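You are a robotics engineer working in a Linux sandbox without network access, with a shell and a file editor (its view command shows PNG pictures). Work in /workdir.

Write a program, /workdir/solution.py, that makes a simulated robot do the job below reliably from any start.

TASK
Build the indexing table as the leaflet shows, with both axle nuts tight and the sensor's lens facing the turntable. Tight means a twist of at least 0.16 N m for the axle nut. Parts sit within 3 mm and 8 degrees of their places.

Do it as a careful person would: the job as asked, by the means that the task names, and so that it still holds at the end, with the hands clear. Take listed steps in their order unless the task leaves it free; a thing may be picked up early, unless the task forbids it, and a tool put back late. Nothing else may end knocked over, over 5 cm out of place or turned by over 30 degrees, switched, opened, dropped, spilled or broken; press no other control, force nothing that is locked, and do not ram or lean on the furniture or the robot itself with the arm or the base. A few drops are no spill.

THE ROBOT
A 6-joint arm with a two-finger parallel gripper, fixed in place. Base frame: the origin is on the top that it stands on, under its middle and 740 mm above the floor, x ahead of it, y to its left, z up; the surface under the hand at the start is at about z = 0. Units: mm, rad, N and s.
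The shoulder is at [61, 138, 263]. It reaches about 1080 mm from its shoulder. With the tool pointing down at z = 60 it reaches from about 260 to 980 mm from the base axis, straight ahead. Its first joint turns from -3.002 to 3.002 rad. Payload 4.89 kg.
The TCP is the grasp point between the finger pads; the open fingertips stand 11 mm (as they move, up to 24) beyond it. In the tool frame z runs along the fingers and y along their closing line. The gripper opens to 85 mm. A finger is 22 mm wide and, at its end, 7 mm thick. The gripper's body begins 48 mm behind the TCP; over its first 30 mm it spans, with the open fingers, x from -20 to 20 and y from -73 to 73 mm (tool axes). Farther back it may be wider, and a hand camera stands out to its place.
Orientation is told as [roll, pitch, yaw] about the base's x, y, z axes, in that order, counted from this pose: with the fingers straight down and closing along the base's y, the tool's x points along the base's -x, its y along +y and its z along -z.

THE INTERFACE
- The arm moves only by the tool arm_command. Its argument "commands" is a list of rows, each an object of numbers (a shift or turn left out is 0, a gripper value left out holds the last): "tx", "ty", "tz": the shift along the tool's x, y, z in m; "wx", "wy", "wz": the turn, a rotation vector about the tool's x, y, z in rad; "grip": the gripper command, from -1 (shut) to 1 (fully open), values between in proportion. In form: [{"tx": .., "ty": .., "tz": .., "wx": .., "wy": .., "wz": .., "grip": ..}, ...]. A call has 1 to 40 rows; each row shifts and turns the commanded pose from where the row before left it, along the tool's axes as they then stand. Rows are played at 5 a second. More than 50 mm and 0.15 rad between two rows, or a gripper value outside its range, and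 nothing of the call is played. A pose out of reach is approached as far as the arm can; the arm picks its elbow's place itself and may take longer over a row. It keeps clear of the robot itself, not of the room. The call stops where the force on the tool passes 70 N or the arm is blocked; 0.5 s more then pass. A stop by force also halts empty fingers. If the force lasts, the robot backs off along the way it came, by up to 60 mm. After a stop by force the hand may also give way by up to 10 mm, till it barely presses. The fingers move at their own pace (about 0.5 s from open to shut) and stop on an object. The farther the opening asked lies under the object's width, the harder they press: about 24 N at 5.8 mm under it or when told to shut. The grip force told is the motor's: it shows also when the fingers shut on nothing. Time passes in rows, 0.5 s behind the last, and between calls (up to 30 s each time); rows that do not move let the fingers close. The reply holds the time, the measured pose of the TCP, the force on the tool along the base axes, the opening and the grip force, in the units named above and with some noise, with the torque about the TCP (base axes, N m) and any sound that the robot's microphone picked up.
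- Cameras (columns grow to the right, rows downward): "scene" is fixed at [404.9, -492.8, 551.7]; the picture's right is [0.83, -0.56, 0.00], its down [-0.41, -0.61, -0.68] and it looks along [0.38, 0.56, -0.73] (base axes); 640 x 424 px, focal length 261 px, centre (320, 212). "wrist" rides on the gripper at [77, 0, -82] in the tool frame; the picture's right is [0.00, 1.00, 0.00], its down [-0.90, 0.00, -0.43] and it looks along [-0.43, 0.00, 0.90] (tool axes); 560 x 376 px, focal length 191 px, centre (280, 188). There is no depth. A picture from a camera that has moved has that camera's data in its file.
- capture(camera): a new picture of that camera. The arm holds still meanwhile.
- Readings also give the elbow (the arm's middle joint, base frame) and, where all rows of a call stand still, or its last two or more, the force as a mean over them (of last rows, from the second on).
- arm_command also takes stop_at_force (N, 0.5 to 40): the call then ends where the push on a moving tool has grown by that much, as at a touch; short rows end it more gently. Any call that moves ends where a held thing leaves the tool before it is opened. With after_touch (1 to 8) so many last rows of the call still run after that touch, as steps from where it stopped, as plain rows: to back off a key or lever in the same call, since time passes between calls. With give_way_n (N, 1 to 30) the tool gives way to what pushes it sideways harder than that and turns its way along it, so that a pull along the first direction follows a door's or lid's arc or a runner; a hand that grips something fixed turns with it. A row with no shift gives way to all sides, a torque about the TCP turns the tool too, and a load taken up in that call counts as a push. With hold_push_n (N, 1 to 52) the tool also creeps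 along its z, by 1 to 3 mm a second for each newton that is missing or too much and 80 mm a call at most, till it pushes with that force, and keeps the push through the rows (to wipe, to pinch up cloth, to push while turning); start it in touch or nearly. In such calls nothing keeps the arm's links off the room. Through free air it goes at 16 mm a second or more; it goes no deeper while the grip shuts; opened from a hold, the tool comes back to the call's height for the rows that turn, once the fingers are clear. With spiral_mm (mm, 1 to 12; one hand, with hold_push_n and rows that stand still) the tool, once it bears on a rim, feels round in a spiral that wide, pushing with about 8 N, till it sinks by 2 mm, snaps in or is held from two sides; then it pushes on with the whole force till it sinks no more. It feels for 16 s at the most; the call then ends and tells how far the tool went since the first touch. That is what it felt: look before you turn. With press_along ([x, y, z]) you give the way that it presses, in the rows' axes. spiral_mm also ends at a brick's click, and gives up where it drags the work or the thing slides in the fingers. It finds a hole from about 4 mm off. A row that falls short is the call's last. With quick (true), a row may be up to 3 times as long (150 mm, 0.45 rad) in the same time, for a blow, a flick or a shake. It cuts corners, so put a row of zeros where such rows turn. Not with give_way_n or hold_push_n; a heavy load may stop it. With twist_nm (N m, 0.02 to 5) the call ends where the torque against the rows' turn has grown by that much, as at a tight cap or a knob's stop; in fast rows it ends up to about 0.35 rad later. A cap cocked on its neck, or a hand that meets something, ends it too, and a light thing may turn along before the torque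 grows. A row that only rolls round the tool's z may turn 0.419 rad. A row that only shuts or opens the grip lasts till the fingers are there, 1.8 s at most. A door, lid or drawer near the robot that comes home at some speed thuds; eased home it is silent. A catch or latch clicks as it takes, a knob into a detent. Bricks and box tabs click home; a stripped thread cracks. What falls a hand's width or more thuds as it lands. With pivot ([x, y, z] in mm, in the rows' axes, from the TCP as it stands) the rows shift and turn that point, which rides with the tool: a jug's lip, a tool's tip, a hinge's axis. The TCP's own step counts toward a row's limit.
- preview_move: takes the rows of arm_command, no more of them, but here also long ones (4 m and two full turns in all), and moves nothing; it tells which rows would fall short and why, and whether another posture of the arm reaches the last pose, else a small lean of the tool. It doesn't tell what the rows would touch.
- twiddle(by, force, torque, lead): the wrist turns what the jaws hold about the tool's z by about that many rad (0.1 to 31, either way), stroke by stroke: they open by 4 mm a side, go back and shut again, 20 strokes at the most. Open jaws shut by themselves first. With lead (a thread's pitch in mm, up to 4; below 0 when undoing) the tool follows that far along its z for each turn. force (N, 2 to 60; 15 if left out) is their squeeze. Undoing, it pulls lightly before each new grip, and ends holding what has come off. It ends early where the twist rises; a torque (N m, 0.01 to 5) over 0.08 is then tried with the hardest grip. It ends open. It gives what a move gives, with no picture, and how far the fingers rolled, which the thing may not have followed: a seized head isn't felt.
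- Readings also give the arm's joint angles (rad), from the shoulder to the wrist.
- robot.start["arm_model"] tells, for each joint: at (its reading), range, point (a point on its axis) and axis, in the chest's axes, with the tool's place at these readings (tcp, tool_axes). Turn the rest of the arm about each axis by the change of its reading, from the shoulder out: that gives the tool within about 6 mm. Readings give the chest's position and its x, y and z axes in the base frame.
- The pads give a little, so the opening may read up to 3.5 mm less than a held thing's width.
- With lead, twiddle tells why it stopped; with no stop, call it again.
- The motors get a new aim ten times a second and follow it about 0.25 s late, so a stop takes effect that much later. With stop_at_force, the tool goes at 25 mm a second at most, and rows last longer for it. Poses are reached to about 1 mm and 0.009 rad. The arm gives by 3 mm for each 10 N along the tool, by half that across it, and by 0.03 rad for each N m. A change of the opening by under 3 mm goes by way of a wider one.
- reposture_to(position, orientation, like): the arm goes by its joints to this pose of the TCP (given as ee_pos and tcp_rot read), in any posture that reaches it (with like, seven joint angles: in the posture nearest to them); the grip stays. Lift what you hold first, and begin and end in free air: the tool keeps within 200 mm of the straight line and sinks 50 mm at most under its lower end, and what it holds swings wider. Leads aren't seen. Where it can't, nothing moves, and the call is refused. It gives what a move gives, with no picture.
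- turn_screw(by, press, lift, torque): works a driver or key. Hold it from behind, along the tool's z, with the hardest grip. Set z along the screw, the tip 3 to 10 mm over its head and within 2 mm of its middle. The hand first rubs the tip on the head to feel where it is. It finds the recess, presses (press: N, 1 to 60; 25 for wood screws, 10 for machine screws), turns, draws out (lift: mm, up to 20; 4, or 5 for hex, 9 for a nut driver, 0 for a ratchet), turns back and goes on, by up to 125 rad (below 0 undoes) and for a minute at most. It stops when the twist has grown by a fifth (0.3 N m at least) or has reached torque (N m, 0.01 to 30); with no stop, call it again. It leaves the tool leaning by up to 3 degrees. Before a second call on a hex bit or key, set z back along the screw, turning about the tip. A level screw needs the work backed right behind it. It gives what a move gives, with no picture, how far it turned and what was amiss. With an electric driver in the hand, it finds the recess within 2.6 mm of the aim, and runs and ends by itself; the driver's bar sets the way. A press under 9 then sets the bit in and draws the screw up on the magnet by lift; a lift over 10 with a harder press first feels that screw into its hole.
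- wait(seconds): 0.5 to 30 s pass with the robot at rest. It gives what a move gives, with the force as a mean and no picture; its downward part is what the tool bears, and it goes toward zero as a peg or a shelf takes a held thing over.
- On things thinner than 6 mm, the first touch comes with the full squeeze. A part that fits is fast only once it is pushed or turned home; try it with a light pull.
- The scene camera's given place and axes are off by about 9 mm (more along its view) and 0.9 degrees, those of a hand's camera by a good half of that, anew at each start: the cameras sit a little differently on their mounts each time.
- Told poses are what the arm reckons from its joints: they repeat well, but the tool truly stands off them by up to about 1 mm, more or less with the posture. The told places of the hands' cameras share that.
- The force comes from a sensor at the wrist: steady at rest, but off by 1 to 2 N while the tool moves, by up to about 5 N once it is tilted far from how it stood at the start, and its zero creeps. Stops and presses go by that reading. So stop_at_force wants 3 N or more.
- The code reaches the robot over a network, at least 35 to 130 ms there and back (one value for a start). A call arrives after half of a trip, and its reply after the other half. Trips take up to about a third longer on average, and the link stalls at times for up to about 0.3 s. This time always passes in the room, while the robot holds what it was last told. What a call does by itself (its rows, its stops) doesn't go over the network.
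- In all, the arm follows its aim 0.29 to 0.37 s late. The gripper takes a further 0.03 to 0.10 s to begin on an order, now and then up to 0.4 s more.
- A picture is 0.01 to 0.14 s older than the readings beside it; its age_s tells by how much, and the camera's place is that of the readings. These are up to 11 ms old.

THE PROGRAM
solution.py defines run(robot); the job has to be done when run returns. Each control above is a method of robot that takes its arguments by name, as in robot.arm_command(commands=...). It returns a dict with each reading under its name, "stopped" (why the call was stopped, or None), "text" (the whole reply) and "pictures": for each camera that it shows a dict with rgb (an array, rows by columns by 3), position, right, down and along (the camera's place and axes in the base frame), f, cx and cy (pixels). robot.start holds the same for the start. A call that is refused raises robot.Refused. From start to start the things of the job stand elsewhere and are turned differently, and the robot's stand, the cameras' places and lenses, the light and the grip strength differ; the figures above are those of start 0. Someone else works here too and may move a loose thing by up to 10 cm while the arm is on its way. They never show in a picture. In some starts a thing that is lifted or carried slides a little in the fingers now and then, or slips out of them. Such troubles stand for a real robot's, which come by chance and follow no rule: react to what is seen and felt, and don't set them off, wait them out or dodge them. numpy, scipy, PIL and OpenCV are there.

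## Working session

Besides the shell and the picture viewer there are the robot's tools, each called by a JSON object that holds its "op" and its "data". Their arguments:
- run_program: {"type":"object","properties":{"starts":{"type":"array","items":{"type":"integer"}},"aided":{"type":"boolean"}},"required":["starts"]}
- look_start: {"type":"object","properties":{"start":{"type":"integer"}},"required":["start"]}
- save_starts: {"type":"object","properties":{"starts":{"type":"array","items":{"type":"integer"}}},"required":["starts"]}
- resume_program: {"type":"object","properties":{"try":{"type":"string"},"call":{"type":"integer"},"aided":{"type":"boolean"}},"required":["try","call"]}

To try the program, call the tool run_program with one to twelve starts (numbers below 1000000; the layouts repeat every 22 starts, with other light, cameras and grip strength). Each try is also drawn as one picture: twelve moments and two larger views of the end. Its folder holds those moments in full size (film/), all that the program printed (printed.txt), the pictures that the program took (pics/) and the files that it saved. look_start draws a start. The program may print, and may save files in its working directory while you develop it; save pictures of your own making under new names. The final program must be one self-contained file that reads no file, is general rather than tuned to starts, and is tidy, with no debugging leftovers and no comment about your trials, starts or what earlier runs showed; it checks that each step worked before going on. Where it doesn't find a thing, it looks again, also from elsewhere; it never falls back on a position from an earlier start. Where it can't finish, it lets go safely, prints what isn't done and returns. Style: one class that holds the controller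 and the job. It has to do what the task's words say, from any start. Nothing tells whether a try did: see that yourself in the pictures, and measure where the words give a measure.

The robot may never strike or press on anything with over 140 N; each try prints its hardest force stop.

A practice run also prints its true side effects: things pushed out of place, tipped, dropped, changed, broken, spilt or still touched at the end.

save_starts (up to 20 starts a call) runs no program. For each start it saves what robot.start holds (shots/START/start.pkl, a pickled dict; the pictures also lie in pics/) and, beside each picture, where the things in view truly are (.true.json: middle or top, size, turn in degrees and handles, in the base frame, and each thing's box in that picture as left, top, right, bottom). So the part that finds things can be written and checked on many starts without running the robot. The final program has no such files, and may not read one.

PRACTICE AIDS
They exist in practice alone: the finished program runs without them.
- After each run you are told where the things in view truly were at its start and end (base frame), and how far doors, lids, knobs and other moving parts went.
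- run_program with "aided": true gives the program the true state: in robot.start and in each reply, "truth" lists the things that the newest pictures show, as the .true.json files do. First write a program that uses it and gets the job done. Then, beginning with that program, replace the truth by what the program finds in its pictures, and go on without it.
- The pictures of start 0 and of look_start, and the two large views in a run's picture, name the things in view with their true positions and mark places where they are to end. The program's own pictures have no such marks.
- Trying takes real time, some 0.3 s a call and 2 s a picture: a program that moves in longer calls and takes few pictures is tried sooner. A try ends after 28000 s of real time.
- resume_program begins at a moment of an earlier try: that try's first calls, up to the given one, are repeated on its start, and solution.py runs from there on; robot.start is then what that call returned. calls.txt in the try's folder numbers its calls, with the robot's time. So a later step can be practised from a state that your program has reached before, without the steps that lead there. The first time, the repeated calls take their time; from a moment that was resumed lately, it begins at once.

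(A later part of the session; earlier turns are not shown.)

```bash
cd /workdir && cat src/a_head.py src/b_shapes.py src/d_planning.py; cat dev/wrap.py; cat runs/020_start21/printed.txt | cut -c1-220 | head -80
```

```text
"""Builds the Geneva indexing table of the leaflet.

Every part is modelled as a stack of prisms.  The edges of these models are
fitted to the wrist camera's pictures: to calibrate the camera's mount, to find
the parts, to see how they lie in the fingers and to check that they are home.
Units are mm, rad and N, in the robot's base frame.
"""
from functools import lru_cache
from types import SimpleNamespace as Record

import cv2
import numpy as np
from scipy.spatial.transform import Rotation


# ---------------------------------------------------------------- part models
# A footprint is a function (x, y) -> signed distance, negative inside.

def disc(radius, cx=0.0, cy=0.0):
    return lambda x, y: np.hypot(x - cx, y - cy) - radius


def box(half_x, half_y, cx=0.0, cy=0.0):
    return lambda x, y: np.maximum(abs(x - cx) - half_x, abs(y - cy) - half_y)


def cut(body, hole):
    return lambda x, y: np.maximum(body(x, y), -hole(x, y))


def fourfold(shape):
    return lambda x, y: shape(np.maximum(abs(x), abs(y)), np.minimum(abs(x), abs(y)))


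def slot(x, y):
    return np.maximum(abs(x - y) / 2 ** 0.5 - 3.7, 25.0 - (x + y) / 2 ** 0.5)


def crank(x, y):
    return np.maximum(abs(y) - 20.0 + 0.15 * x, abs(x - 47.0) - 28.0)


def lobes(x, y):
    phase = abs(np.arctan2(y, x) * 8 / np.pi % 1 - 0.5)
    return np.hypot(x, y) - 19.3 - 3.4 * phase


def arrow(x, y):
    head = np.maximum(-x, (abs(y) + 0.8 * (x - 8.0)) / 1.28)
    return np.minimum(head, box(4.5, 2.2, -2.5)(x, y))


def outward(shape, xy):
    x, y = xy.T
    slope = np.c_[shape(x + 0.01, y) - shape(x - 0.01, y), shape(x, y + 0.01) - shape(x, y - 0.01)]
    return slope / (np.linalg.norm(slope, axis=1, keepdims=True) + 1e-12)


def at_height(xy, z):
    return np.c_[xy, np.full(len(xy), z)]


def prism(shape, low, high, bevel=0.0, weight=1.0):
    """An upright solid, with points and outward normals along its outline."""
    cell = 0.25
    xs, ys = np.arange(-135, 135, cell), np.arange(-80, 80, cell)
    inside = (shape(*np.meshgrid(xs, ys)) < 0).astype(np.uint8)
    points = []
    for loop in cv2.findContours(inside, cv2.RETR_LIST, cv2.CHAIN_APPROX_NONE)[0]:
        count = int(5 * (len(loop) * cell) ** 0.5)
        pixels = loop[np.linspace(0, len(loop), count, endpoint=False).astype(int), 0]
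        points.append(np.c_[xs[pixels[:, 0]], ys[pixels[:, 1]]])
    xy = np.vstack(points)
    for _ in range(3):
        xy = xy - outward(shape, xy) * shape(*xy.T)[:, None]
    normal = outward(shape, xy)
    along = 0.8 * normal[:, ::-1] * [-1, 1]
    smooth = np.maximum(abs(shape(*(xy + along).T)), abs(shape(*(xy - along).T))) < 0.13
    return Record(shape=shape, low=low, high=high, bevel=bevel, weight=weight,
                  rims=np.vstack([at_height(xy, low), at_height(xy, high)]),
                  xy=xy[smooth], normal=normal[smooth], tangent=at_height(along[smooth] / 0.8, 0))


MODELS = {
    "base": [prism(box(130, 70), 0, 12, 1.5), prism(box(43.15, 7.15, -75, -58), 12.4, 12.4),
             prism(box(10, 10, -112), 12, 62, 1.1), prism(box(6, 6, -112), 62, 78, 1.2),
             prism(disc(5, -10), 12, 77, 0.5, 0), prism(disc(4, -10), 77, 89, 0.9, 0.3),
             prism(disc(5, 90), 12, 71, 0.5, 0), prism(disc(4, 90), 71, 83, 0.9, 0.3)],
    "long spacer": [prism(cut(disc(10.9), disc(5.3)), 0, 17)],
    "short spacer": [prism(cut(disc(10.9), disc(5.3)), 0, 10)],
    "drive wheel": [prism(cut(disc(56), disc(73, 100)), 0, 16), prism(crank, 0, 6, 0, 0.5),
                    prism(disc(16), 16, 34, 1.0, 0.2), prism(box(10, 10), 34, 47, 1.5, 0.3),
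                    prism(disc(5.1), 47, 47), prism(disc(3.3, 70.7), 6, 17, 0, 0)],
    "star wheel": [prism(fourfold(cut(cut(disc(71), disc(56.6, 100)), slot)), 0, 8),
                   prism(disc(19), 8, 27, 1.0, 0.2), prism(box(11, 11), 27, 46, 1.5, 0.3),
                   prism(disc(5.1), 46, 46)],
    "hand wheel": [prism(cut(lobes, box(10.2, 10.2)), 0, 14)],
    "turntable": [prism(cut(disc(75), disc(19)), 0, 6), prism(cut(disc(21), box(11.2, 11.2)), 0, 20),
                  prism(fourfold(disc(4, 50)), 6, 13, 0.8, 0.3)],
    "nut": [prism(disc(14.2), 4, 14, 0.9), prism(cut(disc(9.5), disc(4.2)), 0, 4), prism(disc(4.2), 14, 14)],
    "nest": [prism(cut(disc(23.55), disc(20.55)), 0, 16), prism(disc(22), -0.3, 7, 0, 0),
             prism(disc(4.1), 7, 7, 0, 0.6), prism(disc(4.1), -0.3, -0.3, 0, 0.6)],
    "sensor": [prism(box(12, 12), 19.3, 28, 1.0), prism(box(12, 12), 0, 17.3), prism(arrow, 28.4, 28.4),
               prism(box(6.2, 6.2), 0, 0), prism(box(2, 6, 14), 14, 26, 0, 0.2)],
}


def traits(count, colour, inner, outer, period, width=0.0, grip_low=0.0):
    """How a part is told (its colour at the inner radius, bare mat at the outer one), after
    what turn it looks the same (0: round), and how wide and how far down it is gripped."""
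    return Record(count=count, colour=colour, inner=inner, outer=outer, period=period,
                  width=width, grip_low=grip_low)


FULL, QUARTER = 2 * np.pi, np.pi / 2
PARTS = {
    "base": traits(1, "slate", 58, 158, FULL),
    "long spacer": traits(1, "yellow", 8, 19, 0, 22, 8.5),
    "short spacer": traits(1, "red", 8, 19, 0, 22, 3.0),
    "drive wheel": traits(1, "orange", 50, 66, FULL, 32, 19.0),
    "star wheel": traits(1, "grey", 38, 77, QUARTER, 38, 11.0),
    "hand wheel": traits(1, "blue", 17, 28, QUARTER, 42, 2.5),
    "turntable": traits(1, "grey", 69, 82, QUARTER, 42, 8.0),
    "nut": traits(2, "grey", 10, 22, 0, 28.5, 3.0),
    "nest": traits(4, "grey", 20, 31, 0, 48, 3.0),
    "sensor": traits(1, "yellow", 10, 24, FULL, 24, 12.0),
}

REVERSIBLE = ("long spacer", "short spacer", "hand wheel")


# -------------------------------------------------------- reach and clearance

DOWN = np.diag([-1.0, 1.0, -1.0])
SHOULDER = np.array([60.0, 0.0, 263.0])  # on the first joint's axis
UPPER_ARM, FOREARM, SIDE_OFFSET, WRIST_LINK, HAND = 425.0, 392.0, 134.0, 100.0, 242.0
HANDY_LEAN = 0.75
ROBOT_STAND = [Record(shape=box(151, 130), low=67, high=101), Record(shape=disc(112), low=0, high=260)]


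def tool_pose(position, yaw, lean=0.0, roll=0.0):
    return frame(position, Rotation.from_euler("xyz", [roll, lean, yaw]).as_matrix() @ DOWN)


def raised(pose, height):
    return placed(0, 0, height) @ pose


def lean_of(pose):
    return np.arccos(min(-pose[2, 2], 1.0))


def backed_off(grasp, distance):
    """A pose from which the open fingers slide down along what they are to grip; aslant if they lean far."""
    way = [0, 0, 1] - grasp[2, 1] * grasp[:3, 1] - (lean_of(grasp) > HANDY_LEAN) * grasp[:3, 2]
    return placed(*distance * unit(way)) @ grasp


def polar(point):
    """Bearing and distance from the first joint."""
    x, y = point[:2] - SHOULDER[:2]
    return np.arctan2(y, x), np.hypot(x, y)


def from_polar(bearing, distance, height):
    return np.r_[SHOULDER[:2] + distance * turn_z(bearing)[:2, 0], height]


def posture(pose):
    """How the arm stands at a tool pose: its heading, its last joint's roll, and whether it gets there."""
    wrist = pose[:3, 3] - HAND * pose[:3, 2]
    bearing, distance = polar(wrist)
    heading = bearing - np.arcsin(min(SIDE_OFFSET / distance, 1.0))
    ahead, left, _ = turn_z(heading).T
    link = np.cross(pose[:3, 2], left)
    link /= np.linalg.norm(link)
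    joint = wrist - WRIST_LINK * link - SHOULDER
    span = np.hypot(joint @ ahead, joint[2])
    fold = np.arccos(np.clip((UPPER_ARM ** 2 + span ** 2 - FOREARM ** 2) / (2 * UPPER_ARM * span), -1, 1))
    upper_lean = np.arctan2(joint @ ahead, joint[2]) - fold
    balls = hand_balls(55)
    room = (distance_to(apply(pose, balls[:, :3]), ROBOT_STAND) - balls[:, 3]).min()
    return Record(heading=heading, roll=np.arctan2(link @ pose[:3, 1], -link @ pose[:3, 0]),
                  lowest=min(wrist[2], joint[2] + SHOULDER[2]),
                  reached=distance > 300 and span < 803 and upper_lean > -0.15 and room > 6)


def reachable(pose):
    arm = posture(pose)
    return arm.reached and abs(arm.roll) < 2.75 and arm.lowest > 115


def coordinates(pose):
    """Bearing, distance, height, yaw, lean and roll; the yaw is unwound like the last joint."""
    roll, lean, yaw = Rotation.from_matrix(pose[:3, :3] @ DOWN).as_euler("xyz")
    heading = posture(pose).heading
    return np.r_[polar(pose[:3, 3]), pose[2, 3], heading + wrap(yaw - heading), lean, roll]


def within_reach(values):
    """The pose with these coordinates, shifted out or in as far as the arm needs."""
    bearing, distance, height, *angles = values
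    for shift in np.arange(0, 300, 4) * (1 if distance < 600 else -1):
        pose = tool_pose(from_polar(bearing, distance + shift, height), *angles)
        if posture(pose).reached:
            return pose
    raise RuntimeError("a pose is out of reach")


def sweep(start, end):
    """Poses on the way between two sets of coordinates, round the robot's body."""
    change = end - start
    length = np.linalg.norm(change[:3] * [max(start[1], end[1]), 1, 1])
    count = int(np.ceil(max(length / 42, np.linalg.norm(change[3:]) / 0.14)))
    return [within_reach(start + change * (index + 1) / count) for index in range(count)]


def turned_over(kind, pose, turn=(np.pi, 0, 0)):
    """A part's pose after a turn about its own middle."""
    return pose @ motion_about(np.array([0, 0, height_of(kind) / 2]), np.r_[0, 0, 0, turn])


def grasp_pose(kind, pose, yaw, lean):
    """The tool pose that grips a part with the fingers' lowest corner just past its axis."""
    part, side = PARTS[kind], 1 if lean >= 0 else -1
    past = side * np.interp(abs(lean), (0, 0.36, 0.7, 1.1), (11, 4.5, 4.5, 2))
    corner = turn_z(yaw) @ [past, 0, part.grip_low]
    return pose @ tool_pose(corner, yaw, lean) @ placed(side * 11, 0, -tip_reach(part.width))


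def grasps(thing, table_z):
    """The ways to grip a part; for one that is upside down, those that leave room for a quarter turn."""
    kind, pose, leans = thing.kind, thing.pose, np.arange(-6, 20) * 0.06
    if pose[2, 2] < -0.4:
        pose, leans = turned_over(kind, pose), [-0.5]
    yaws = np.arange(4) * QUARTER if kind == "sensor" else np.arctan2(pose[2, 1], pose[2, 0]) + np.arange(32) * FULL / 32
    tips = np.array([(x, y * (PARTS[kind].width / 2 + 7), tip_reach(PARTS[kind].width)) for x in (-11, 11) for y in (-1, 1)])
    poses = (grasp_pose(kind, pose, yaw, lean) for yaw in yaws for lean in leans)
    return [pose for pose in poses
            if apply(pose, tips)[:, 2].min() > table_z + 1 and reachable(pose) and reachable(backed_off(pose, 12))]


@lru_cache
def hand_balls(opening):
    """The gripper and its camera as balls: x, y, z in the tool frame and radius."""
    half, tip = opening / 2, tip_reach(opening)
    limb = [(8, half + 3.5, tip - 3.5, 3.5), (7, half + 8, tip - 18, 7), (7, half + 10, tip - 34, 8),
            (11, half + 21, tip - 50, 10), (11, half + 21, tip - 75, 10)]
    balls = [(across * x, side * y, z, radius) for x, y, z, radius in limb
             for across in (-1, 0, 1) for side in (-1, 1)]
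    balls += [(0, 0, z, 45) for z in range(-110, -280, -40)]
    return np.array(balls + [(80, 0, -92, 32), (45, 0, -110, 25)])


def distance_to(points, solids):
    return np.min([np.maximum(solid.shape(points[..., 0], points[..., 1]),
                              np.maximum(solid.low - points[..., 2], points[..., 2] - solid.high))
                   for solid in solids], axis=0)


def clearance(points, things):
    """How far the points are from the things and from the robot's stand."""
    apart = [distance_to(unapply(thing.pose, points), MODELS[thing.kind]) for thing in things]
    return np.min(apart + [distance_to(points, ROBOT_STAND)], axis=0)


# ===== DEV WRAPPER
import pickle, time, traceback, sys
np.set_printoptions(suppress=True, precision=2, linewidth=200)
NAMES={'indexer base':'base','workpiece nest':'nest','axle nut':'nut','optical sensor':'sensor'}
def truths(T):
    T=T['things'] if isinstance(T,dict) else T
    for t in T or []:
        k=NAMES.get(t['name'],t['name'])
        if k not in PARTS: continue
        P=placed(*t['centre'][:2],t['foot_top_z'][0],np.radians(t['yaw']))
        if k=='drive wheel': P=P@placed(-11.4,0,0)
        if k=='sensor': P=P@placed(-2,0,0)
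        yield Record(kind=k,pose=P,tilt=t.get('tilt'))
def ps(P): return f"[{P[0,3]:.2f} {P[1,3]:.2f} {P[2,3]:.2f} y{np.degrees(yaw_of(P)):.1f} t{np.degrees(np.arccos(min(abs(P[2,2]),1))):.1f}]"
class Spy:
    def __init__(s,r):
        s.r=r; s.start=r.start; s.Refused=r.Refused; s.log=[]; s.n=0; s.last=r.start; s.job=None; s.truth=None
    def __getattr__(s,name):
        def call(**kw):
            d=getattr(s.r,name)(**kw); s.n+=1
            f=sys._getframe(1); who=[]
            while f and len(who)<4:
                if f.f_code.co_name not in('play','<listcomp>','w','<genexpr>'): who.append(f.f_code.co_name)
                f=f.f_back
            who='<'.join(who[:3])
            if name=='capture':
                pic=dict(d['pictures'][kw['camera']]); j=s.job; s.truth=d.get('truth')
                pic.update(name=who,p=j.tool[:3,3].copy(),R=j.tool[:3,:3].copy(),w=j.opening,truth=d.get('truth'),q=s.last.get('joint angles'),call=s.n,
                    state=pickle.dumps({k:v for k,v in j.__dict__.items() if k in('mount','loose','built','held','bearing','carried')}))
                print(f"#{s.n} PIC {len(s.log)} {who}"); s.log.append(pic)
            elif name=='preview_move': print(f"#{s.n} preview",d['text'][:200])
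            else:
                s.last=d
                o={k:v for k,v in kw.items() if k not in('commands','seconds')}
                print(f"#{s.n} t{d['time_s']:.0f} {who} n{len(kw.get('commands',[]))} {o or ''} p{d['ee_pos']} r{d['tcp_rot']} F{d['contact_force']} M{d['moment'][2]} w{d['grip_width']} g{d['grasp_force']}",(d['stopped'] or '')[:70])
                if name=='twiddle' or 'hold_push_n' in kw or 'twist_nm' in kw or any(w in d['text'] for w in('sound','thud','click','crack','short')): print('    TEXT',' | '.join(l for l in d['text'].split('\n') if not l.startswith(('time_s','ee_pos','tcp_rot','contact_f','grip_w','joint a','elbow','chest','grasp_f'))))
            return d
        return call
def hook(name,show):
    g=globals(); f=g[name]
    def w(*a,**k):
        r=f(*a,**k); c=sys._getframe(1).f_code.co_name
        if hasattr(TableBuilder,c) or c=='still_there': show(c,a,r)
        return r
    g[name]=w
def run(robot):
    spy=Spy(robot); job=spy.job=TableBuilder(spy); t0=time.time()
    def showfit(c,a,r):
        t=a[1][0] if isinstance(a[1],list) else a[1]
        T=[x for x in truths(spy.truth) if x.kind==t.kind]; T=T and min(T,key=lambda x:gap(x.pose,r.pose))
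        print(f"    FIT {c} {t.kind} q{r.quality:.2f} n{r.seen:.0f} {ps(r.pose)} d{r.pose[:3,3]-t.pose[:3,3]} dy{np.degrees(wrap(yaw_of(r.pose)-yaw_of(t.pose))):.1f}",T and f"TRUE {ps(T.pose)} {T.tilt}" or '')
    hook('locate',showfit); hook('fit',showfit); hook('locate_held',showfit)
    sop=TableBuilder.see_on_peg
    def see_on_peg(s,*a):
        t,h=sop(s,*a); T=[x for x in truths(spy.truth) if x.kind==t.kind]; T=T and min(T,key=lambda x:gap(x.pose,t.pose))
        print(f"    PEG {t.kind} h{h:.2f} {ps(t.pose)}",T and f"TRUE {ps(T.pose)} {T.tilt}" or ''); return t,h
    TableBuilder.see_on_peg=see_on_peg
    hook('locate_fallen',lambda c,a,r:showfit(c,[0,Record(kind=a[2],pose=placed(*a[3]))],r) or print('      axis',r.pose[:3,2]))
    hook('detect',lambda c,a,r:print('    DETECT',[(t.kind,ps(t.pose)) for t in r]))
    hook('calibrate',lambda c,a,r:print('    MOUNT',r[:3,3],Rotation.from_matrix(r[:3,:3]).as_rotvec()*100,ps(a[1][0].pose)))
    try: DEVMAIN(job) if 'DEVMAIN' in globals() else job.build()
    except Exception: print(traceback.format_exc())
    pickle.dump(spy.log,open('log.pkl','wb'))
    print('REAL',time.time()-t0,'calls',spy.n); print('\n'*3000)
#1 t195 follow<travel<pick n5  p[235.4, -47.3, 124.7] r[0.002, 0.541, -0.164] F[0.3, 0.1, 0.0] M0.06 w54.0 g0.0 
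#2 t196 grip<pick<fit_part n2  p[235.4, -47.3, 124.7] r[0.002, 0.541, -0.164] F[0.4, 0.3, 0.3] M0.08 w54.0 g0.1 
#3 PIC 0 look<pick<fit_part
    FIT pick star wheel q0.20 n120 [227.86 -45.37 -1.84 y-19.3 t0.0] d[ 2.73 -0.18  0.  ] dy-42.9 TRUE [166.00 -31.00 0.00 y24.0 t0.0] 0
    FIT still_there nest q0.00 n0 [448.74 -80.74 -1.84 y0.0 t0.0] d[-3. -3.  0.] dy0.0 TRUE [451.00 -78.00 0.00 y-161.0 t0.0] 0
    FIT still_there turntable q0.91 n182 [212.06 164.79 -1.84 y27.8 t0.0] d[ 0.12  0.42 -0.  ] dy0.5 TRUE [212.00 164.00 0.00 y28.0 t0.0] 0
    FIT still_there hand wheel q0.00 n0 [802.18 36.46 -1.84 y-24.5 t0.0] d[-3. -3.  0.] dy0.0 TRUE [805.00 39.00 0.00 y65.0 t0.0] 0
    FIT still_there nut q0.00 n0 [634.29 -125.09 -1.84 y0.0 t0.0] d[-3. -3.  0.] dy0.0 TRUE [637.00 -122.00 0.00 y46.0 t0.0] 0
    FIT still_there nut q0.00 n0 [626.86 224.11 -1.84 y0.0 t0.0] d[-3. -3.  0.] dy0.0 TRUE [629.00 227.00 0.00 y39.0 t0.0] 0
    FIT still_there nest q0.00 n0 [725.97 -21.90 -1.84 y0.0 t0.0] d[-3. -3.  0.] dy0.0 TRUE [729.00 -19.00 0.00 y174.0 t0.0] 0
    FIT still_there nest q0.00 n0 [344.93 -107.40 -1.84 y-0.0 t0.0] d[-3. -3.  0.] dy0.0 TRUE [347.00 -105.00 0.00 y176.0 t0.0] 0
    FIT still_there nest q0.00 n0 [849.18 -67.14 -1.84 y0.0 t0.0] d[-3. -3.  0.] dy0.0 TRUE [852.00 -64.00 0.00 y48.0 t0.0] 0
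    FIT still_there sensor q0.00 n0 [731.05 86.73 -1.80 y0.4 t0.0] d[-3. -3.  0.] dy0.0 TRUE [734.00 89.00 0.00 y0.0 t0.0] 0
    DETECT [('star wheel', '[166.10 -30.90 -1.78 y23.9 t0.0]')]
Trying again: the star wheel is no longer where it was.
#4 t200 follow<travel<pick n7  p[216.6, -33.6, 116.8] r[0.002, 0.838, -0.049] F[0.6, 0.3, 0.0] M0.09 w54.0 g0.0 
#5 t201 grip<pick<fit_part n2  p[216.6, -33.6, 116.8] r[0.002, 0.838, -0.049] F[0.6, 0.7, -0.3] M0.13 w54.0 g0.1 
#6 PIC 1 look<pick<fit_part
    FIT pick star wheel q0.81 n115 [165.86 -31.12 -1.78 y23.8 t0.0] d[-0.24 -0.21 -0.  ] dy-0.1 TRUE [166.00 -31.00 0.00 y24.0 t0.0] 0
#7 t202 follow<pick<fit_part n4  p[196.7, -32.2, 73.7] r[0.002, 0.838, -0.049] F[0.1, 0.5, 0.5] M0.14 w54.0 g0.0 
#8 t205 pick<fit_part<<lambda> n12 {'stop_at_force': 7.0} p[178.3, -31.4, 32.8] r[0.002, 0.838, -0.049] F[0.4, 0.4, 0.0] M0.11 w54.0 g0.1 
#9 PIC 2 look<pick<fit_part
    FIT pick star wheel q0.77 n204 [165.91 -31.41 -1.18 y24.0 t0.0] d[ 0.05 -0.29  0.6 ] dy0.2 TRUE [166.00 -31.00 0.00 y24.0 t0.0] 0
    FIT pick star wheel q0.73 n89 [165.91 -31.41 -1.18 y24.0 t0.0] d[ 0.05 -0.29  0.6 ] dy0.2 TRUE [166.00 -31.00 0.00 y24.0 t0.0] 0
#10 t207 grip<pick<fit_part n2  p[178.2, -31.2, 32.8] r[0.002, 0.845, -0.049] F[0.2, -0.3, -0.3] M0.03 w38.1 g34.7 
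#11 PIC 3 look<pick<fit_part
    FIT pick star wheel q0.75 n91 [165.60 -30.91 -1.18 y23.9 t0.0] d[-0.31  0.5   0.  ] dy-0.1 TRUE [166.00 -31.00 0.00 y24.0 t0.0] 0
#12 t209 go<pick<fit_part n3  p[178.0, -31.4, 35.6] r[0.001, 0.841, -0.049] F[0.2, -0.2, -1.4] M0.03 w38.1 g33.6 
#13 t210 follow<pick<fit_part n4  p[255.9, -54.6, 35.1] r[0.001, 0.841, -0.049] F[0.1, -0.1, -1.4] M0.04 w38.1 g34.4 
Trying again: the star wheel needs another grip.
#14 t216 follow<travel<set_down n25  p[801.8, 228.8, 77.7] r[0.0, 0.843, -0.787] F[0.4, 0.0, -1.8] M0.09 w38.1 g34.4 
#15 t221 go<set_down<tidy_up n24 {'stop_at_force': 7.0} p[801.8, 229.0, 33.1] r[0.002, 0.845, -0.786] F[0.6, 0.9, -0.1] M0.15 w38.1 g34.2 stopped in row 21: the force on the tool changed by as much as was ask
#16 t222 grip<release<set_down n2  p[801.8, 229.0, 33.0] r[0.002, 0.845, -0.786] F[1.4, 1.0, -0.1] M0.22 w47.9 g0.0 
#17 t224 follow<release<set_down n4  p[801.5, 229.3, 78.1] r[0.002, 0.845, -0.786] F[1.1, 0.8, -1.1] M0.17 w47.9 g0.1 
#18 t227 follow<travel<pick n13  p[793.2, 235.8, 124.5] r[-0.003, 0.0, -0.193] F[0.2, -0.3, 0.5] M0.03 w47.9 g0.1 
#19 t228 grip<pick<fit_part n2  p[793.2, 235.8, 124.5] r[-0.003, 0.0, -0.193] F[0.0, -0.5, 0.5] M0.02 w54.0 g0.1 
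#20 PIC 4 look<pick<fit_part
    FIT pick star wheel q0.92 n134 [793.55 237.78 -1.78 y-18.5 t0.0] d[0.65 1.63 0.  ] dy-0.3 TRUE [793.00 238.00 0.00 y-18.0 t0.0] 0
#21 t230 follow<pick<fit_part n4  p[794.4, 237.2, 77.5] r[0.003, 0.0, -0.201] F[-0.2, 0.0, 0.7] M0.02 w54.0 g0.0 
#22 t233 pick<fit_part<<lambda> n12 {'stop_at_force': 7.0} p[794.7, 237.2, 32.2] r[0.003, 0.0, -0.201] F[-0.4, -0.3, 0.1] M0.03 w54.0 g0.1 
#23 PIC 5 look<pick<fit_part
    FIT pick star wheel q0.86 n235 [793.26 237.60 -1.37 y-18.5 t0.0] d[-0.29 -0.18  0.4 ] dy0.1 TRUE [793.00 238.00 0.00 y-18.0 t0.0] 0
    FIT pick star wheel q0.76 n101 [793.26 237.60 -1.37 y-18.5 t0.0] d[-0.29 -0.18  0.4 ] dy0.1 TRUE [793.00 238.00 0.00 y-18.0 t0.0] 0
#24 t234 grip<pick<fit_part n2  p[794.8, 237.2, 32.3] r[0.003, 0.0, -0.201] F[-0.5, -0.6, 1.0] M0.0 w37.5 g34.8 
#25 PIC 6 look<pick<fit_part
    FIT pick star wheel q0.78 n92 [793.13 237.29 -1.37 y-18.5 t0.0] d[-0.13 -0.31 -0.  ] dy-0.1 TRUE [793.00 238.00 0.00 y-18.0 t0.0] 0
#26 t236 go<pick<fit_part n5  p[794.3, 237.2, 57.1] r[0.003, 0.0, -0.201] F[-0.4, -0.1, -1.5] M0.02 w37.5 g34.5 
#27 t240 follow<travel<place n15  p[480.2, 64.4, 141.3] r[-0.002, 0.002, 0.129] F[-0.6, -0.2, -0.9] M0.03 w37.5 g34.8 
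#28 PIC 7 look<place<fit_part
    FIT see_carried star wheel q0.73 n92 [478.41 63.66 107.34 y0.5 t0.2] d[ 0.11  0.04 -0.13] dy0.1 TRUE [479.00 64.00 109.00 y1.0 t0.0] 0
    FIT see_built base q0.75 n135 [488.48 64.67 -1.77 y0.6 t0.0] d[-0.36  0.    0.  ] dy0.0 TRUE [488.00 65.00 0.00 y1.0 t0.0] 0
    FIT see_built drive wheel q0.48 n8 [578.47 65.62 20.23 y0.9 t0.0] d[-0.01  0.08 -0.  ] dy0.5 TRUE [578.60 64.80 22.00 y1.0 t0.0] 0
    FIT see_built drive wheel q0.48 n8 [577.63 65.21 20.23 y1.5 t0.0] d[-0.84 -0.34 -0.  ] dy1.1 TRUE [578.60 64.80 22.00 y1.0 t0.0] 0
#29 t243 go<place<fit_part n6 {'stop_at_force': 7.0} p[479.6, 65.1, 125.4] r[-0.002, 0.002, 0.129] F[-0.6, -0.2, -1.0] M0.04 w37.5 g35.2 
#30 t250 go<push_home<place n36 {'stop_at_force': 7.0} p[479.9, 64.8, 61.5] r[-0.002, 0.002, 0.129] F[-0.9, -0.2, 1.0] M0.03 w37.5 g34.8 stopped in row 35: the force on the tool changed by as much as was ask
#31 t252 grip<release<place n2  p[479.9, 64.8, 61.4] r[-0.002, 0.002, 0.129] F[-1.1, -0.5, 0.0] M0.04 w47.9 g0.0 
#32 t253 follow<release<place n4  p[479.8, 64.8, 106.3] r[-0.002, 0.002, 0.129] F[-0.6, 0.2, 0.1] M0.02 w47.9 g0.1 
#33 t255 follow<travel<look_from n5  p[479.9, 5.1, 135.0] r[0.0, 0.002, 0.129] F[0.2, 0.5, -0.2] M0.03 w47.9 g0.2 
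#34 PIC 8 look<look_from<see_on_peg
    FIT see_built base q0.78 n197 [488.72 64.61 -1.75 y0.5 t0.0] d[ 0.24 -0.06  0.02] dy-0.1 TRUE [488.00 65.00 0.00 y1.0 t0.0] 0
    FIT see_built drive wheel q0.68 n53 [578.73 65.25 20.25 y1.0 t0.0] d[ 0.01 -0.13  0.  ] dy0.7 TRUE [578.60 64.80 22.00 y1.0 t0.0] 0
    FIT see_built drive wheel q0.71 n53 [578.55 65.09 20.25 y1.5 t0.0] d[-0.16 -0.29  0.  ] dy1.1 TRUE [578.60 64.80 22.00 y1.0 t0.0] 0
    PEG star wheel h0.45 [478.51 64.48 27.70 y0.5 t0.0] TRUE [478.00 64.00 29.00 y1.0 t0.0] 0
#35 t259 follow<travel<pick n12  p[805.7, 39.9, 124.6] r[-0.002, -0.002, -0.436] F[-0.2, 0.3, 0.0] M0.02 w47.9 g0.1 
#36 t260 grip<pick<fit_part n2  p[805.7, 39.9, 124.5] r[-0.002, -0.002, -0.436] F[-0.4, 0.0, 0.1] M0.03 w58.0 g0.0 
#37 PIC 9 look<pick<fit_part
    FIT pick hand wheel q0.94 n63 [804.95 39.58 -1.84 y-24.5 t0.0] d[-0.23  0.12  0.  ] dy0.1 TRUE [805.00 39.00 0.00 y65.0 t0.0] 0
#38 t262 follow<pick<fit_part n4  p[805.6, 38.5, 67.6] r[0.005, 0.003, -0.437] F[-0.4, -0.6, 0.0] M0.04 w58.0 g0.0 
#39 t264 pick<fit_part<<lambda> n12 {'stop_at_force': 7.0} p[806.0, 38.4, 22.2] r[0.005, 0.003, -0.437] F[-0.3, -0.3, 0.5] M0.03 w58.0 g0.1 
#40 PIC 10 look<pick<fit_part
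    FIT pick hand wheel q0.97 n127 [804.81 39.38 -1.75 y-24.5 t0.0] d[-0.14 -0.2   0.1 ] dy-0.1 TRUE [805.00 39.00 0.00 y65.0 t0.0] 0
    FIT pick hand wheel q0.95 n63 [804.81 39.38 -1.75 y-24.5 t0.0] d[-0.14 -0.2   0.1 ] dy-0.1 TRUE [805.00 39.00 0.00 y65.0 t0.0] 0
#41 t266 grip<pick<fit_part n2  p[805.9, 38.5, 22.7] r[0.003, 0.003, -0.437] F[0.0, -0.1, -0.2] M0.04 w42.0 g34.4 
#42 PIC 11 look<pick<fit_part
    FIT pick hand wheel q0.94 n54 [804.76 38.97 -1.75 y-24.7 t0.0] d[-0.06 -0.41  0.  ] dy-0.1 TRUE [805.00 39.00 0.00 y65.0 t0.0] 0
#43 t268 go<pick<fit_part n5  p[805.8, 38.7, 47.0] r[0.003, 0.003, -0.437] F[-0.1, -0.7, -0.3] M0.02 w42.0 g34.6 
#44 t271 follow<travel<place n12  p[578.7, 65.1, 126.6] r[0.005, 0.008, 0.011] F[-0.5, 0.1, 0.1] M0.04 w42.0 g34.9 
#45 PIC 12 look<place<fit_part
    FIT see_carried hand wheel q0.93 n54 [577.38 64.56 102.33 y0.9 t0.2] d[-0.03 -0.01  0.1 ] dy-0.0 TRUE [577.00 65.00 104.00 y91.0 t0.0] 0
    FIT see_built base q0.77 n228 [488.42 64.33 -1.74 y0.4 t0.0] d[-0.3  -0.28  0.01] dy-0.1 TRUE [488.00 65.00 0.00 y1.0 t0.0] 0
```

View /workdir/runs/020_start21/film.png

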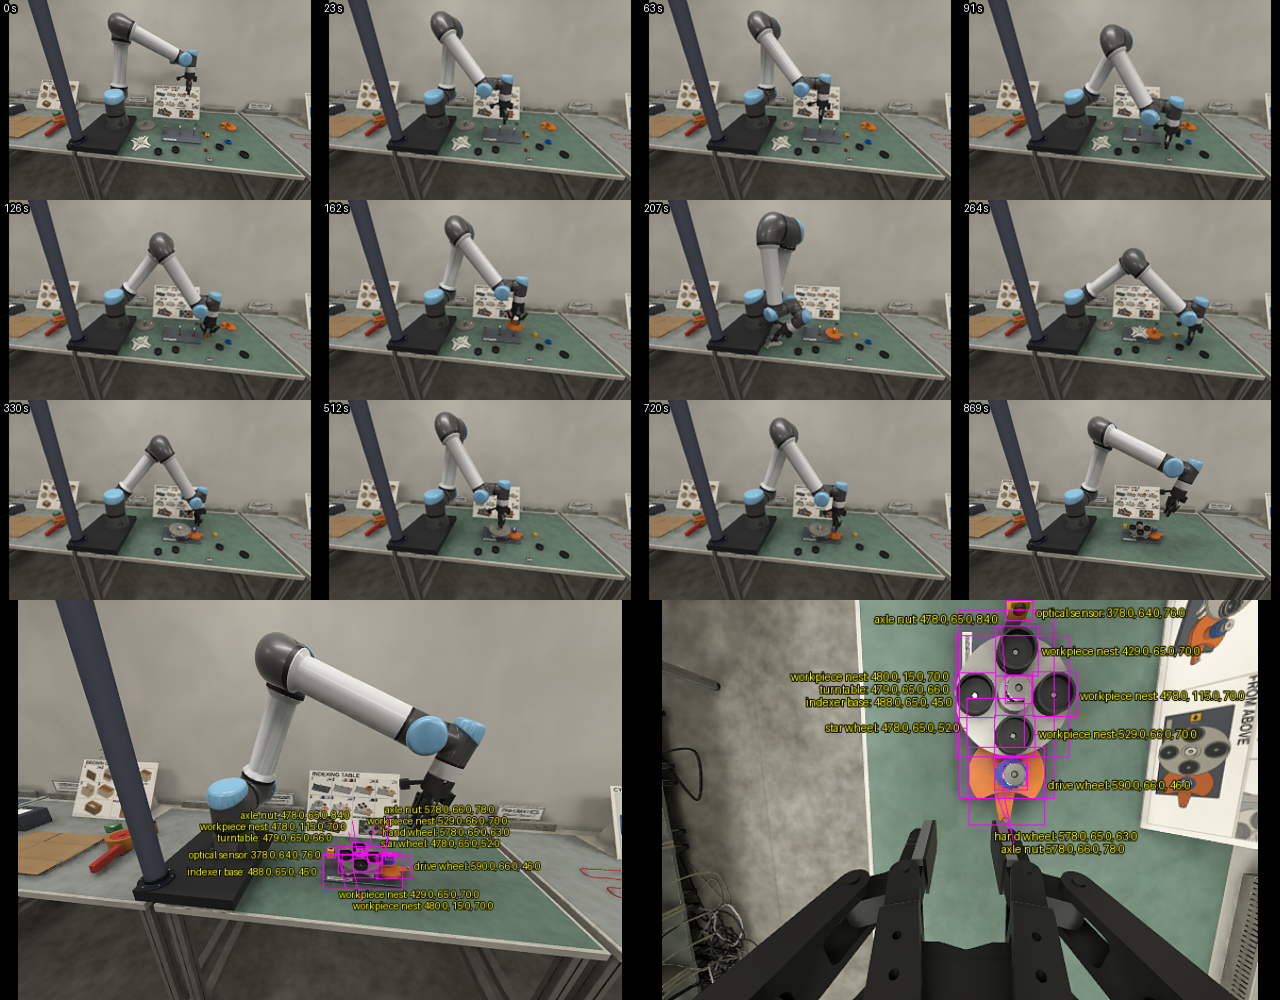

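```bash
cd /workdir && cat dev/sum.sh; echo; grep -n "Trying\|TORQUE\|Done\|Not done\|70 N\|passed\|blocked" runs/020_start21/printed.txt | cut -c1-260; grep -n "stopped" runs/020_start21/printed.txt | grep -v "changed by as much" | cut -c1-260; grep -n "stopped" runs/018_start21/printed.txt | grep -v "changed by as much" | cut -c1-260
```

```text
#!/bin/bash
for d in /workdir/runs/$1*; do echo == $d; grep -h -A22 'Traceback' $d/printed.txt | grep -v '^$\|~~\|\^\^' | tail -6; grep -h "^#\|${2:-NONE}\|Trying\|TORQUE\|REAL\|thud\|crack\|Not done\|Done" $d/printed.txt | awk '/^#/{n=$1;next}{print n,$0}' | cut -c1-170; done

15:Trying again: the star wheel is no longer where it was.
30:Trying again: the star wheel needs another grip.
102:#58 t295 grip<pick<fit_part n2  p[214.7, 165.6, 30.6] r[0.0, 0.361, 0.41] F[0.4, 0.5, 0.4] M0.1 w41.7 g34.3 stopped in row 2: the force on the tool passed its limit at 70 N (the 
177:    TEXT mean force: [-1.08, 0.24, -0.15] | moment: [-0.09, -0.16, 0.03] | stops so far: 1, the hardest at 70 N | fingers rolled: 17.994 | strokes: 7
182:    TEXT mean force: [-0.64, -0.14, 0.31] | moment: [-0.01, -0.11, 0.03] | stops so far: 1, the hardest at 70 N | fingers rolled: 16.406 | strokes: 6
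185:    TEXT mean force: [-0.4, -0.56, 0.65] | moment: [0.08, -0.05, 0.02] | stops so far: 1, the hardest at 70 N | fingers rolled: 2.269 | strokes: 3 | stopped: the twist at the wrist rose to the torque asked for
203:TORQUE 0.27999999999999997 -0.8281905886947165
246:    TEXT mean force: [-0.03, -0.09, -0.1] | moment: [0.04, -0.04, 0.05] | stops so far: 1, the hardest at 70 N | fingers rolled: 17.994 | strokes: 7
251:    TEXT mean force: [-0.38, -0.13, 0.25] | moment: [0.02, -0.08, 0.02] | stops so far: 1, the hardest at 70 N | fingers rolled: 16.232 | strokes: 6
255:    TEXT mean force: [0.54, -0.62, 0.08] | moment: [0.09, 0.09, 0.02] | stops so far: 1, the hardest at 70 N | fingers rolled: 3.176 | strokes: 4 | stopped: the twist at the wrist rose to the torque asked for
271:TORQUE 0.23 -0.6980135984451172
456:Done: the indexing table is built.
102:#58 t295 grip<pick<fit_part n2  p[214.7, 165.6, 30.6] r[0.0, 0.361, 0.41] F[0.4, 0.5, 0.4] M0.1 w41.7 g34.3 stopped in row 2: the force on the tool passed its limit at 70 N (the 
185:    TEXT mean force: [-0.4, -0.56, 0.65] | moment: [0.08, -0.05, 0.02] | stops so far: 1, the hardest at 70 N | fingers rolled: 2.269 | strokes: 3 | stopped: the twist at the wrist rose to the torque asked for
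255:    TEXT mean force: [0.54, -0.62, 0.08] | moment: [0.09, 0.09, 0.02] | stops so far: 1, the hardest at 70 N | fingers rolled: 3.176 | strokes: 4 | stopped: the twist at the wrist rose to the torque asked for
```

```bash
cd /workdir && sed -n 90,112p runs/020_start21/printed.txt | cut -c1-260; grep -l "passed its limit" runs/*/printed.txt; grep -h "passed its limit" runs/*/printed.txt | cut -c1-200
```

```text
    FIT see_built drive wheel q0.82 n82 [578.19 65.29 20.29 y1.3 t0.0] d[-0.16 -0.   -0.  ] dy0.1 TRUE [578.60 65.80 22.00 y1.0 t0.0] 0
    FIT see_built star wheel q0.77 n96 [478.38 64.38 27.29 y0.4 t0.0] d[ 0.03 -0.09 -0.  ] dy-0.1 TRUE [478.00 64.00 29.00 y1.0 t0.0] 0
    PEG hand wheel h-0.85 [578.36 65.23 53.44 y1.6 t0.0] TRUE [578.00 65.00 56.00 y91.0 t0.0] 0
#52 t287 follow<travel<pick n17  p[222.9, 174.6, 126.2] r[0.0, 0.363, 0.41] F[-0.2, -0.8, 0.1] M0.02 w52.4 g0.0 
#53 t288 grip<pick<fit_part n2  p[222.9, 174.6, 126.1] r[0.0, 0.363, 0.41] F[-0.2, -0.6, 0.5] M0.04 w58.5 g0.0 
#54 PIC 14 look<pick<fit_part
    FIT pick turntable q0.92 n167 [211.94 164.06 -1.84 y27.3 t0.0] d[-0.   -0.31  0.  ] dy0.0 TRUE [212.00 164.00 0.00 y28.0 t0.0] 0
#55 t290 follow<pick<fit_part n4  p[214.2, 165.1, 75.7] r[0.0, 0.365, 0.41] F[-0.1, -0.4, 0.9] M0.05 w58.5 g0.0 
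#56 t293 pick<fit_part<<lambda> n12 {'stop_at_force': 7.0} p[214.9, 165.3, 30.5] r[0.0, 0.365, 0.41] F[-0.3, -0.1, 0.7] M0.08 w58.5 g0.1 
#57 PIC 15 look<pick<fit_part
    FIT pick turntable q0.91 n305 [211.92 164.05 -1.72 y27.5 t0.0] d[-0.02 -0.01  0.12] dy0.3 TRUE [212.00 164.00 0.00 y28.0 t0.0] 0
    FIT pick turntable q0.89 n138 [211.92 164.05 -1.72 y27.5 t0.0] d[-0.02 -0.01  0.12] dy0.3 TRUE [212.00 164.00 0.00 y28.0 t0.0] 0
#58 t295 grip<pick<fit_part n2  p[214.7, 165.6, 30.6] r[0.0, 0.361, 0.41] F[0.4, 0.5, 0.4] M0.1 w41.7 g34.3 stopped in row 2: the force on the tool passed its limit at 70 N (the 
#59 PIC 16 look<pick<fit_part
    FIT pick turntable q0.89 n126 [211.75 163.79 -1.72 y28.4 t0.0] d[-0.17 -0.25 -0.  ] dy0.8 TRUE [212.00 164.00 0.00 y28.0 t0.0] 0
#60 t298 go<pick<fit_part n3  p[214.6, 165.4, 32.7] r[-0.002, 0.361, 0.41] F[-0.2, 0.2, -3.2] M0.05 w41.7 g35.0 
#61 t299 follow<pick<fit_part n3  p[231.6, 184.5, 34.5] r[0.0, 0.361, 0.41] F[-0.7, -0.5, -2.8] M0.03 w41.7 g34.9 
#62 t302 follow<travel<place n14  p[481.1, 63.8, 139.9] r[0.0, 0.359, -0.075] F[-0.2, -0.4, -2.7] M0.04 w41.7 g34.7 
#63 PIC 17 look<place<fit_part
    FIT see_carried turntable q0.89 n126 [477.88 63.95 107.46 y0.0 t0.2] d[-0.1  -0.03  0.03] dy-0.5 TRUE [478.00 64.00 108.00 y0.0 t0.0] 0
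    FIT see_built base q0.78 n67 [488.74 64.66 -1.71 y0.6 t0.0] d[ 0.39  0.11 -0.  ] dy0.1 TRUE [488.00 65.00 0.00 y0.0 t0.0] 0
    FIT see_built drive wheel q0.00 n0 [578.74 65.54 20.29 y1.4 t0.0] d[0. 0. 0.] dy0.0 TRUE [578.60 65.80 22.00 y1.0 t0.0] 0
    FIT see_built drive wheel q0.00 n0 [578.74 65.54 20.29 y-179.9 t0.0] d[0. 0. 0.] dy178.7 TRUE [578.60 65.80 22.00 y1.0 t0.0] 0
runs/015_start0/printed.txt
runs/020_start21/printed.txt
#195 t337 follow<travel<DEVMAIN n17  p[436.9, -64.9, 86.6] r[0.0, 0.0, -0.55] F[0.2, 0.3, 0.1] M0.02 w21.9 g23.9 stopped in row 17: the force on the tool passed its limit at 70 N (the
#58 t295 grip<pick<fit_part n2  p[214.7, 165.6, 30.6] r[0.0, 0.361, 0.41] F[0.4, 0.5, 0.4] M0.1 w41.7 g34.3 stopped in row 2: the force on the tool passed its limit at 70 N (the 
```

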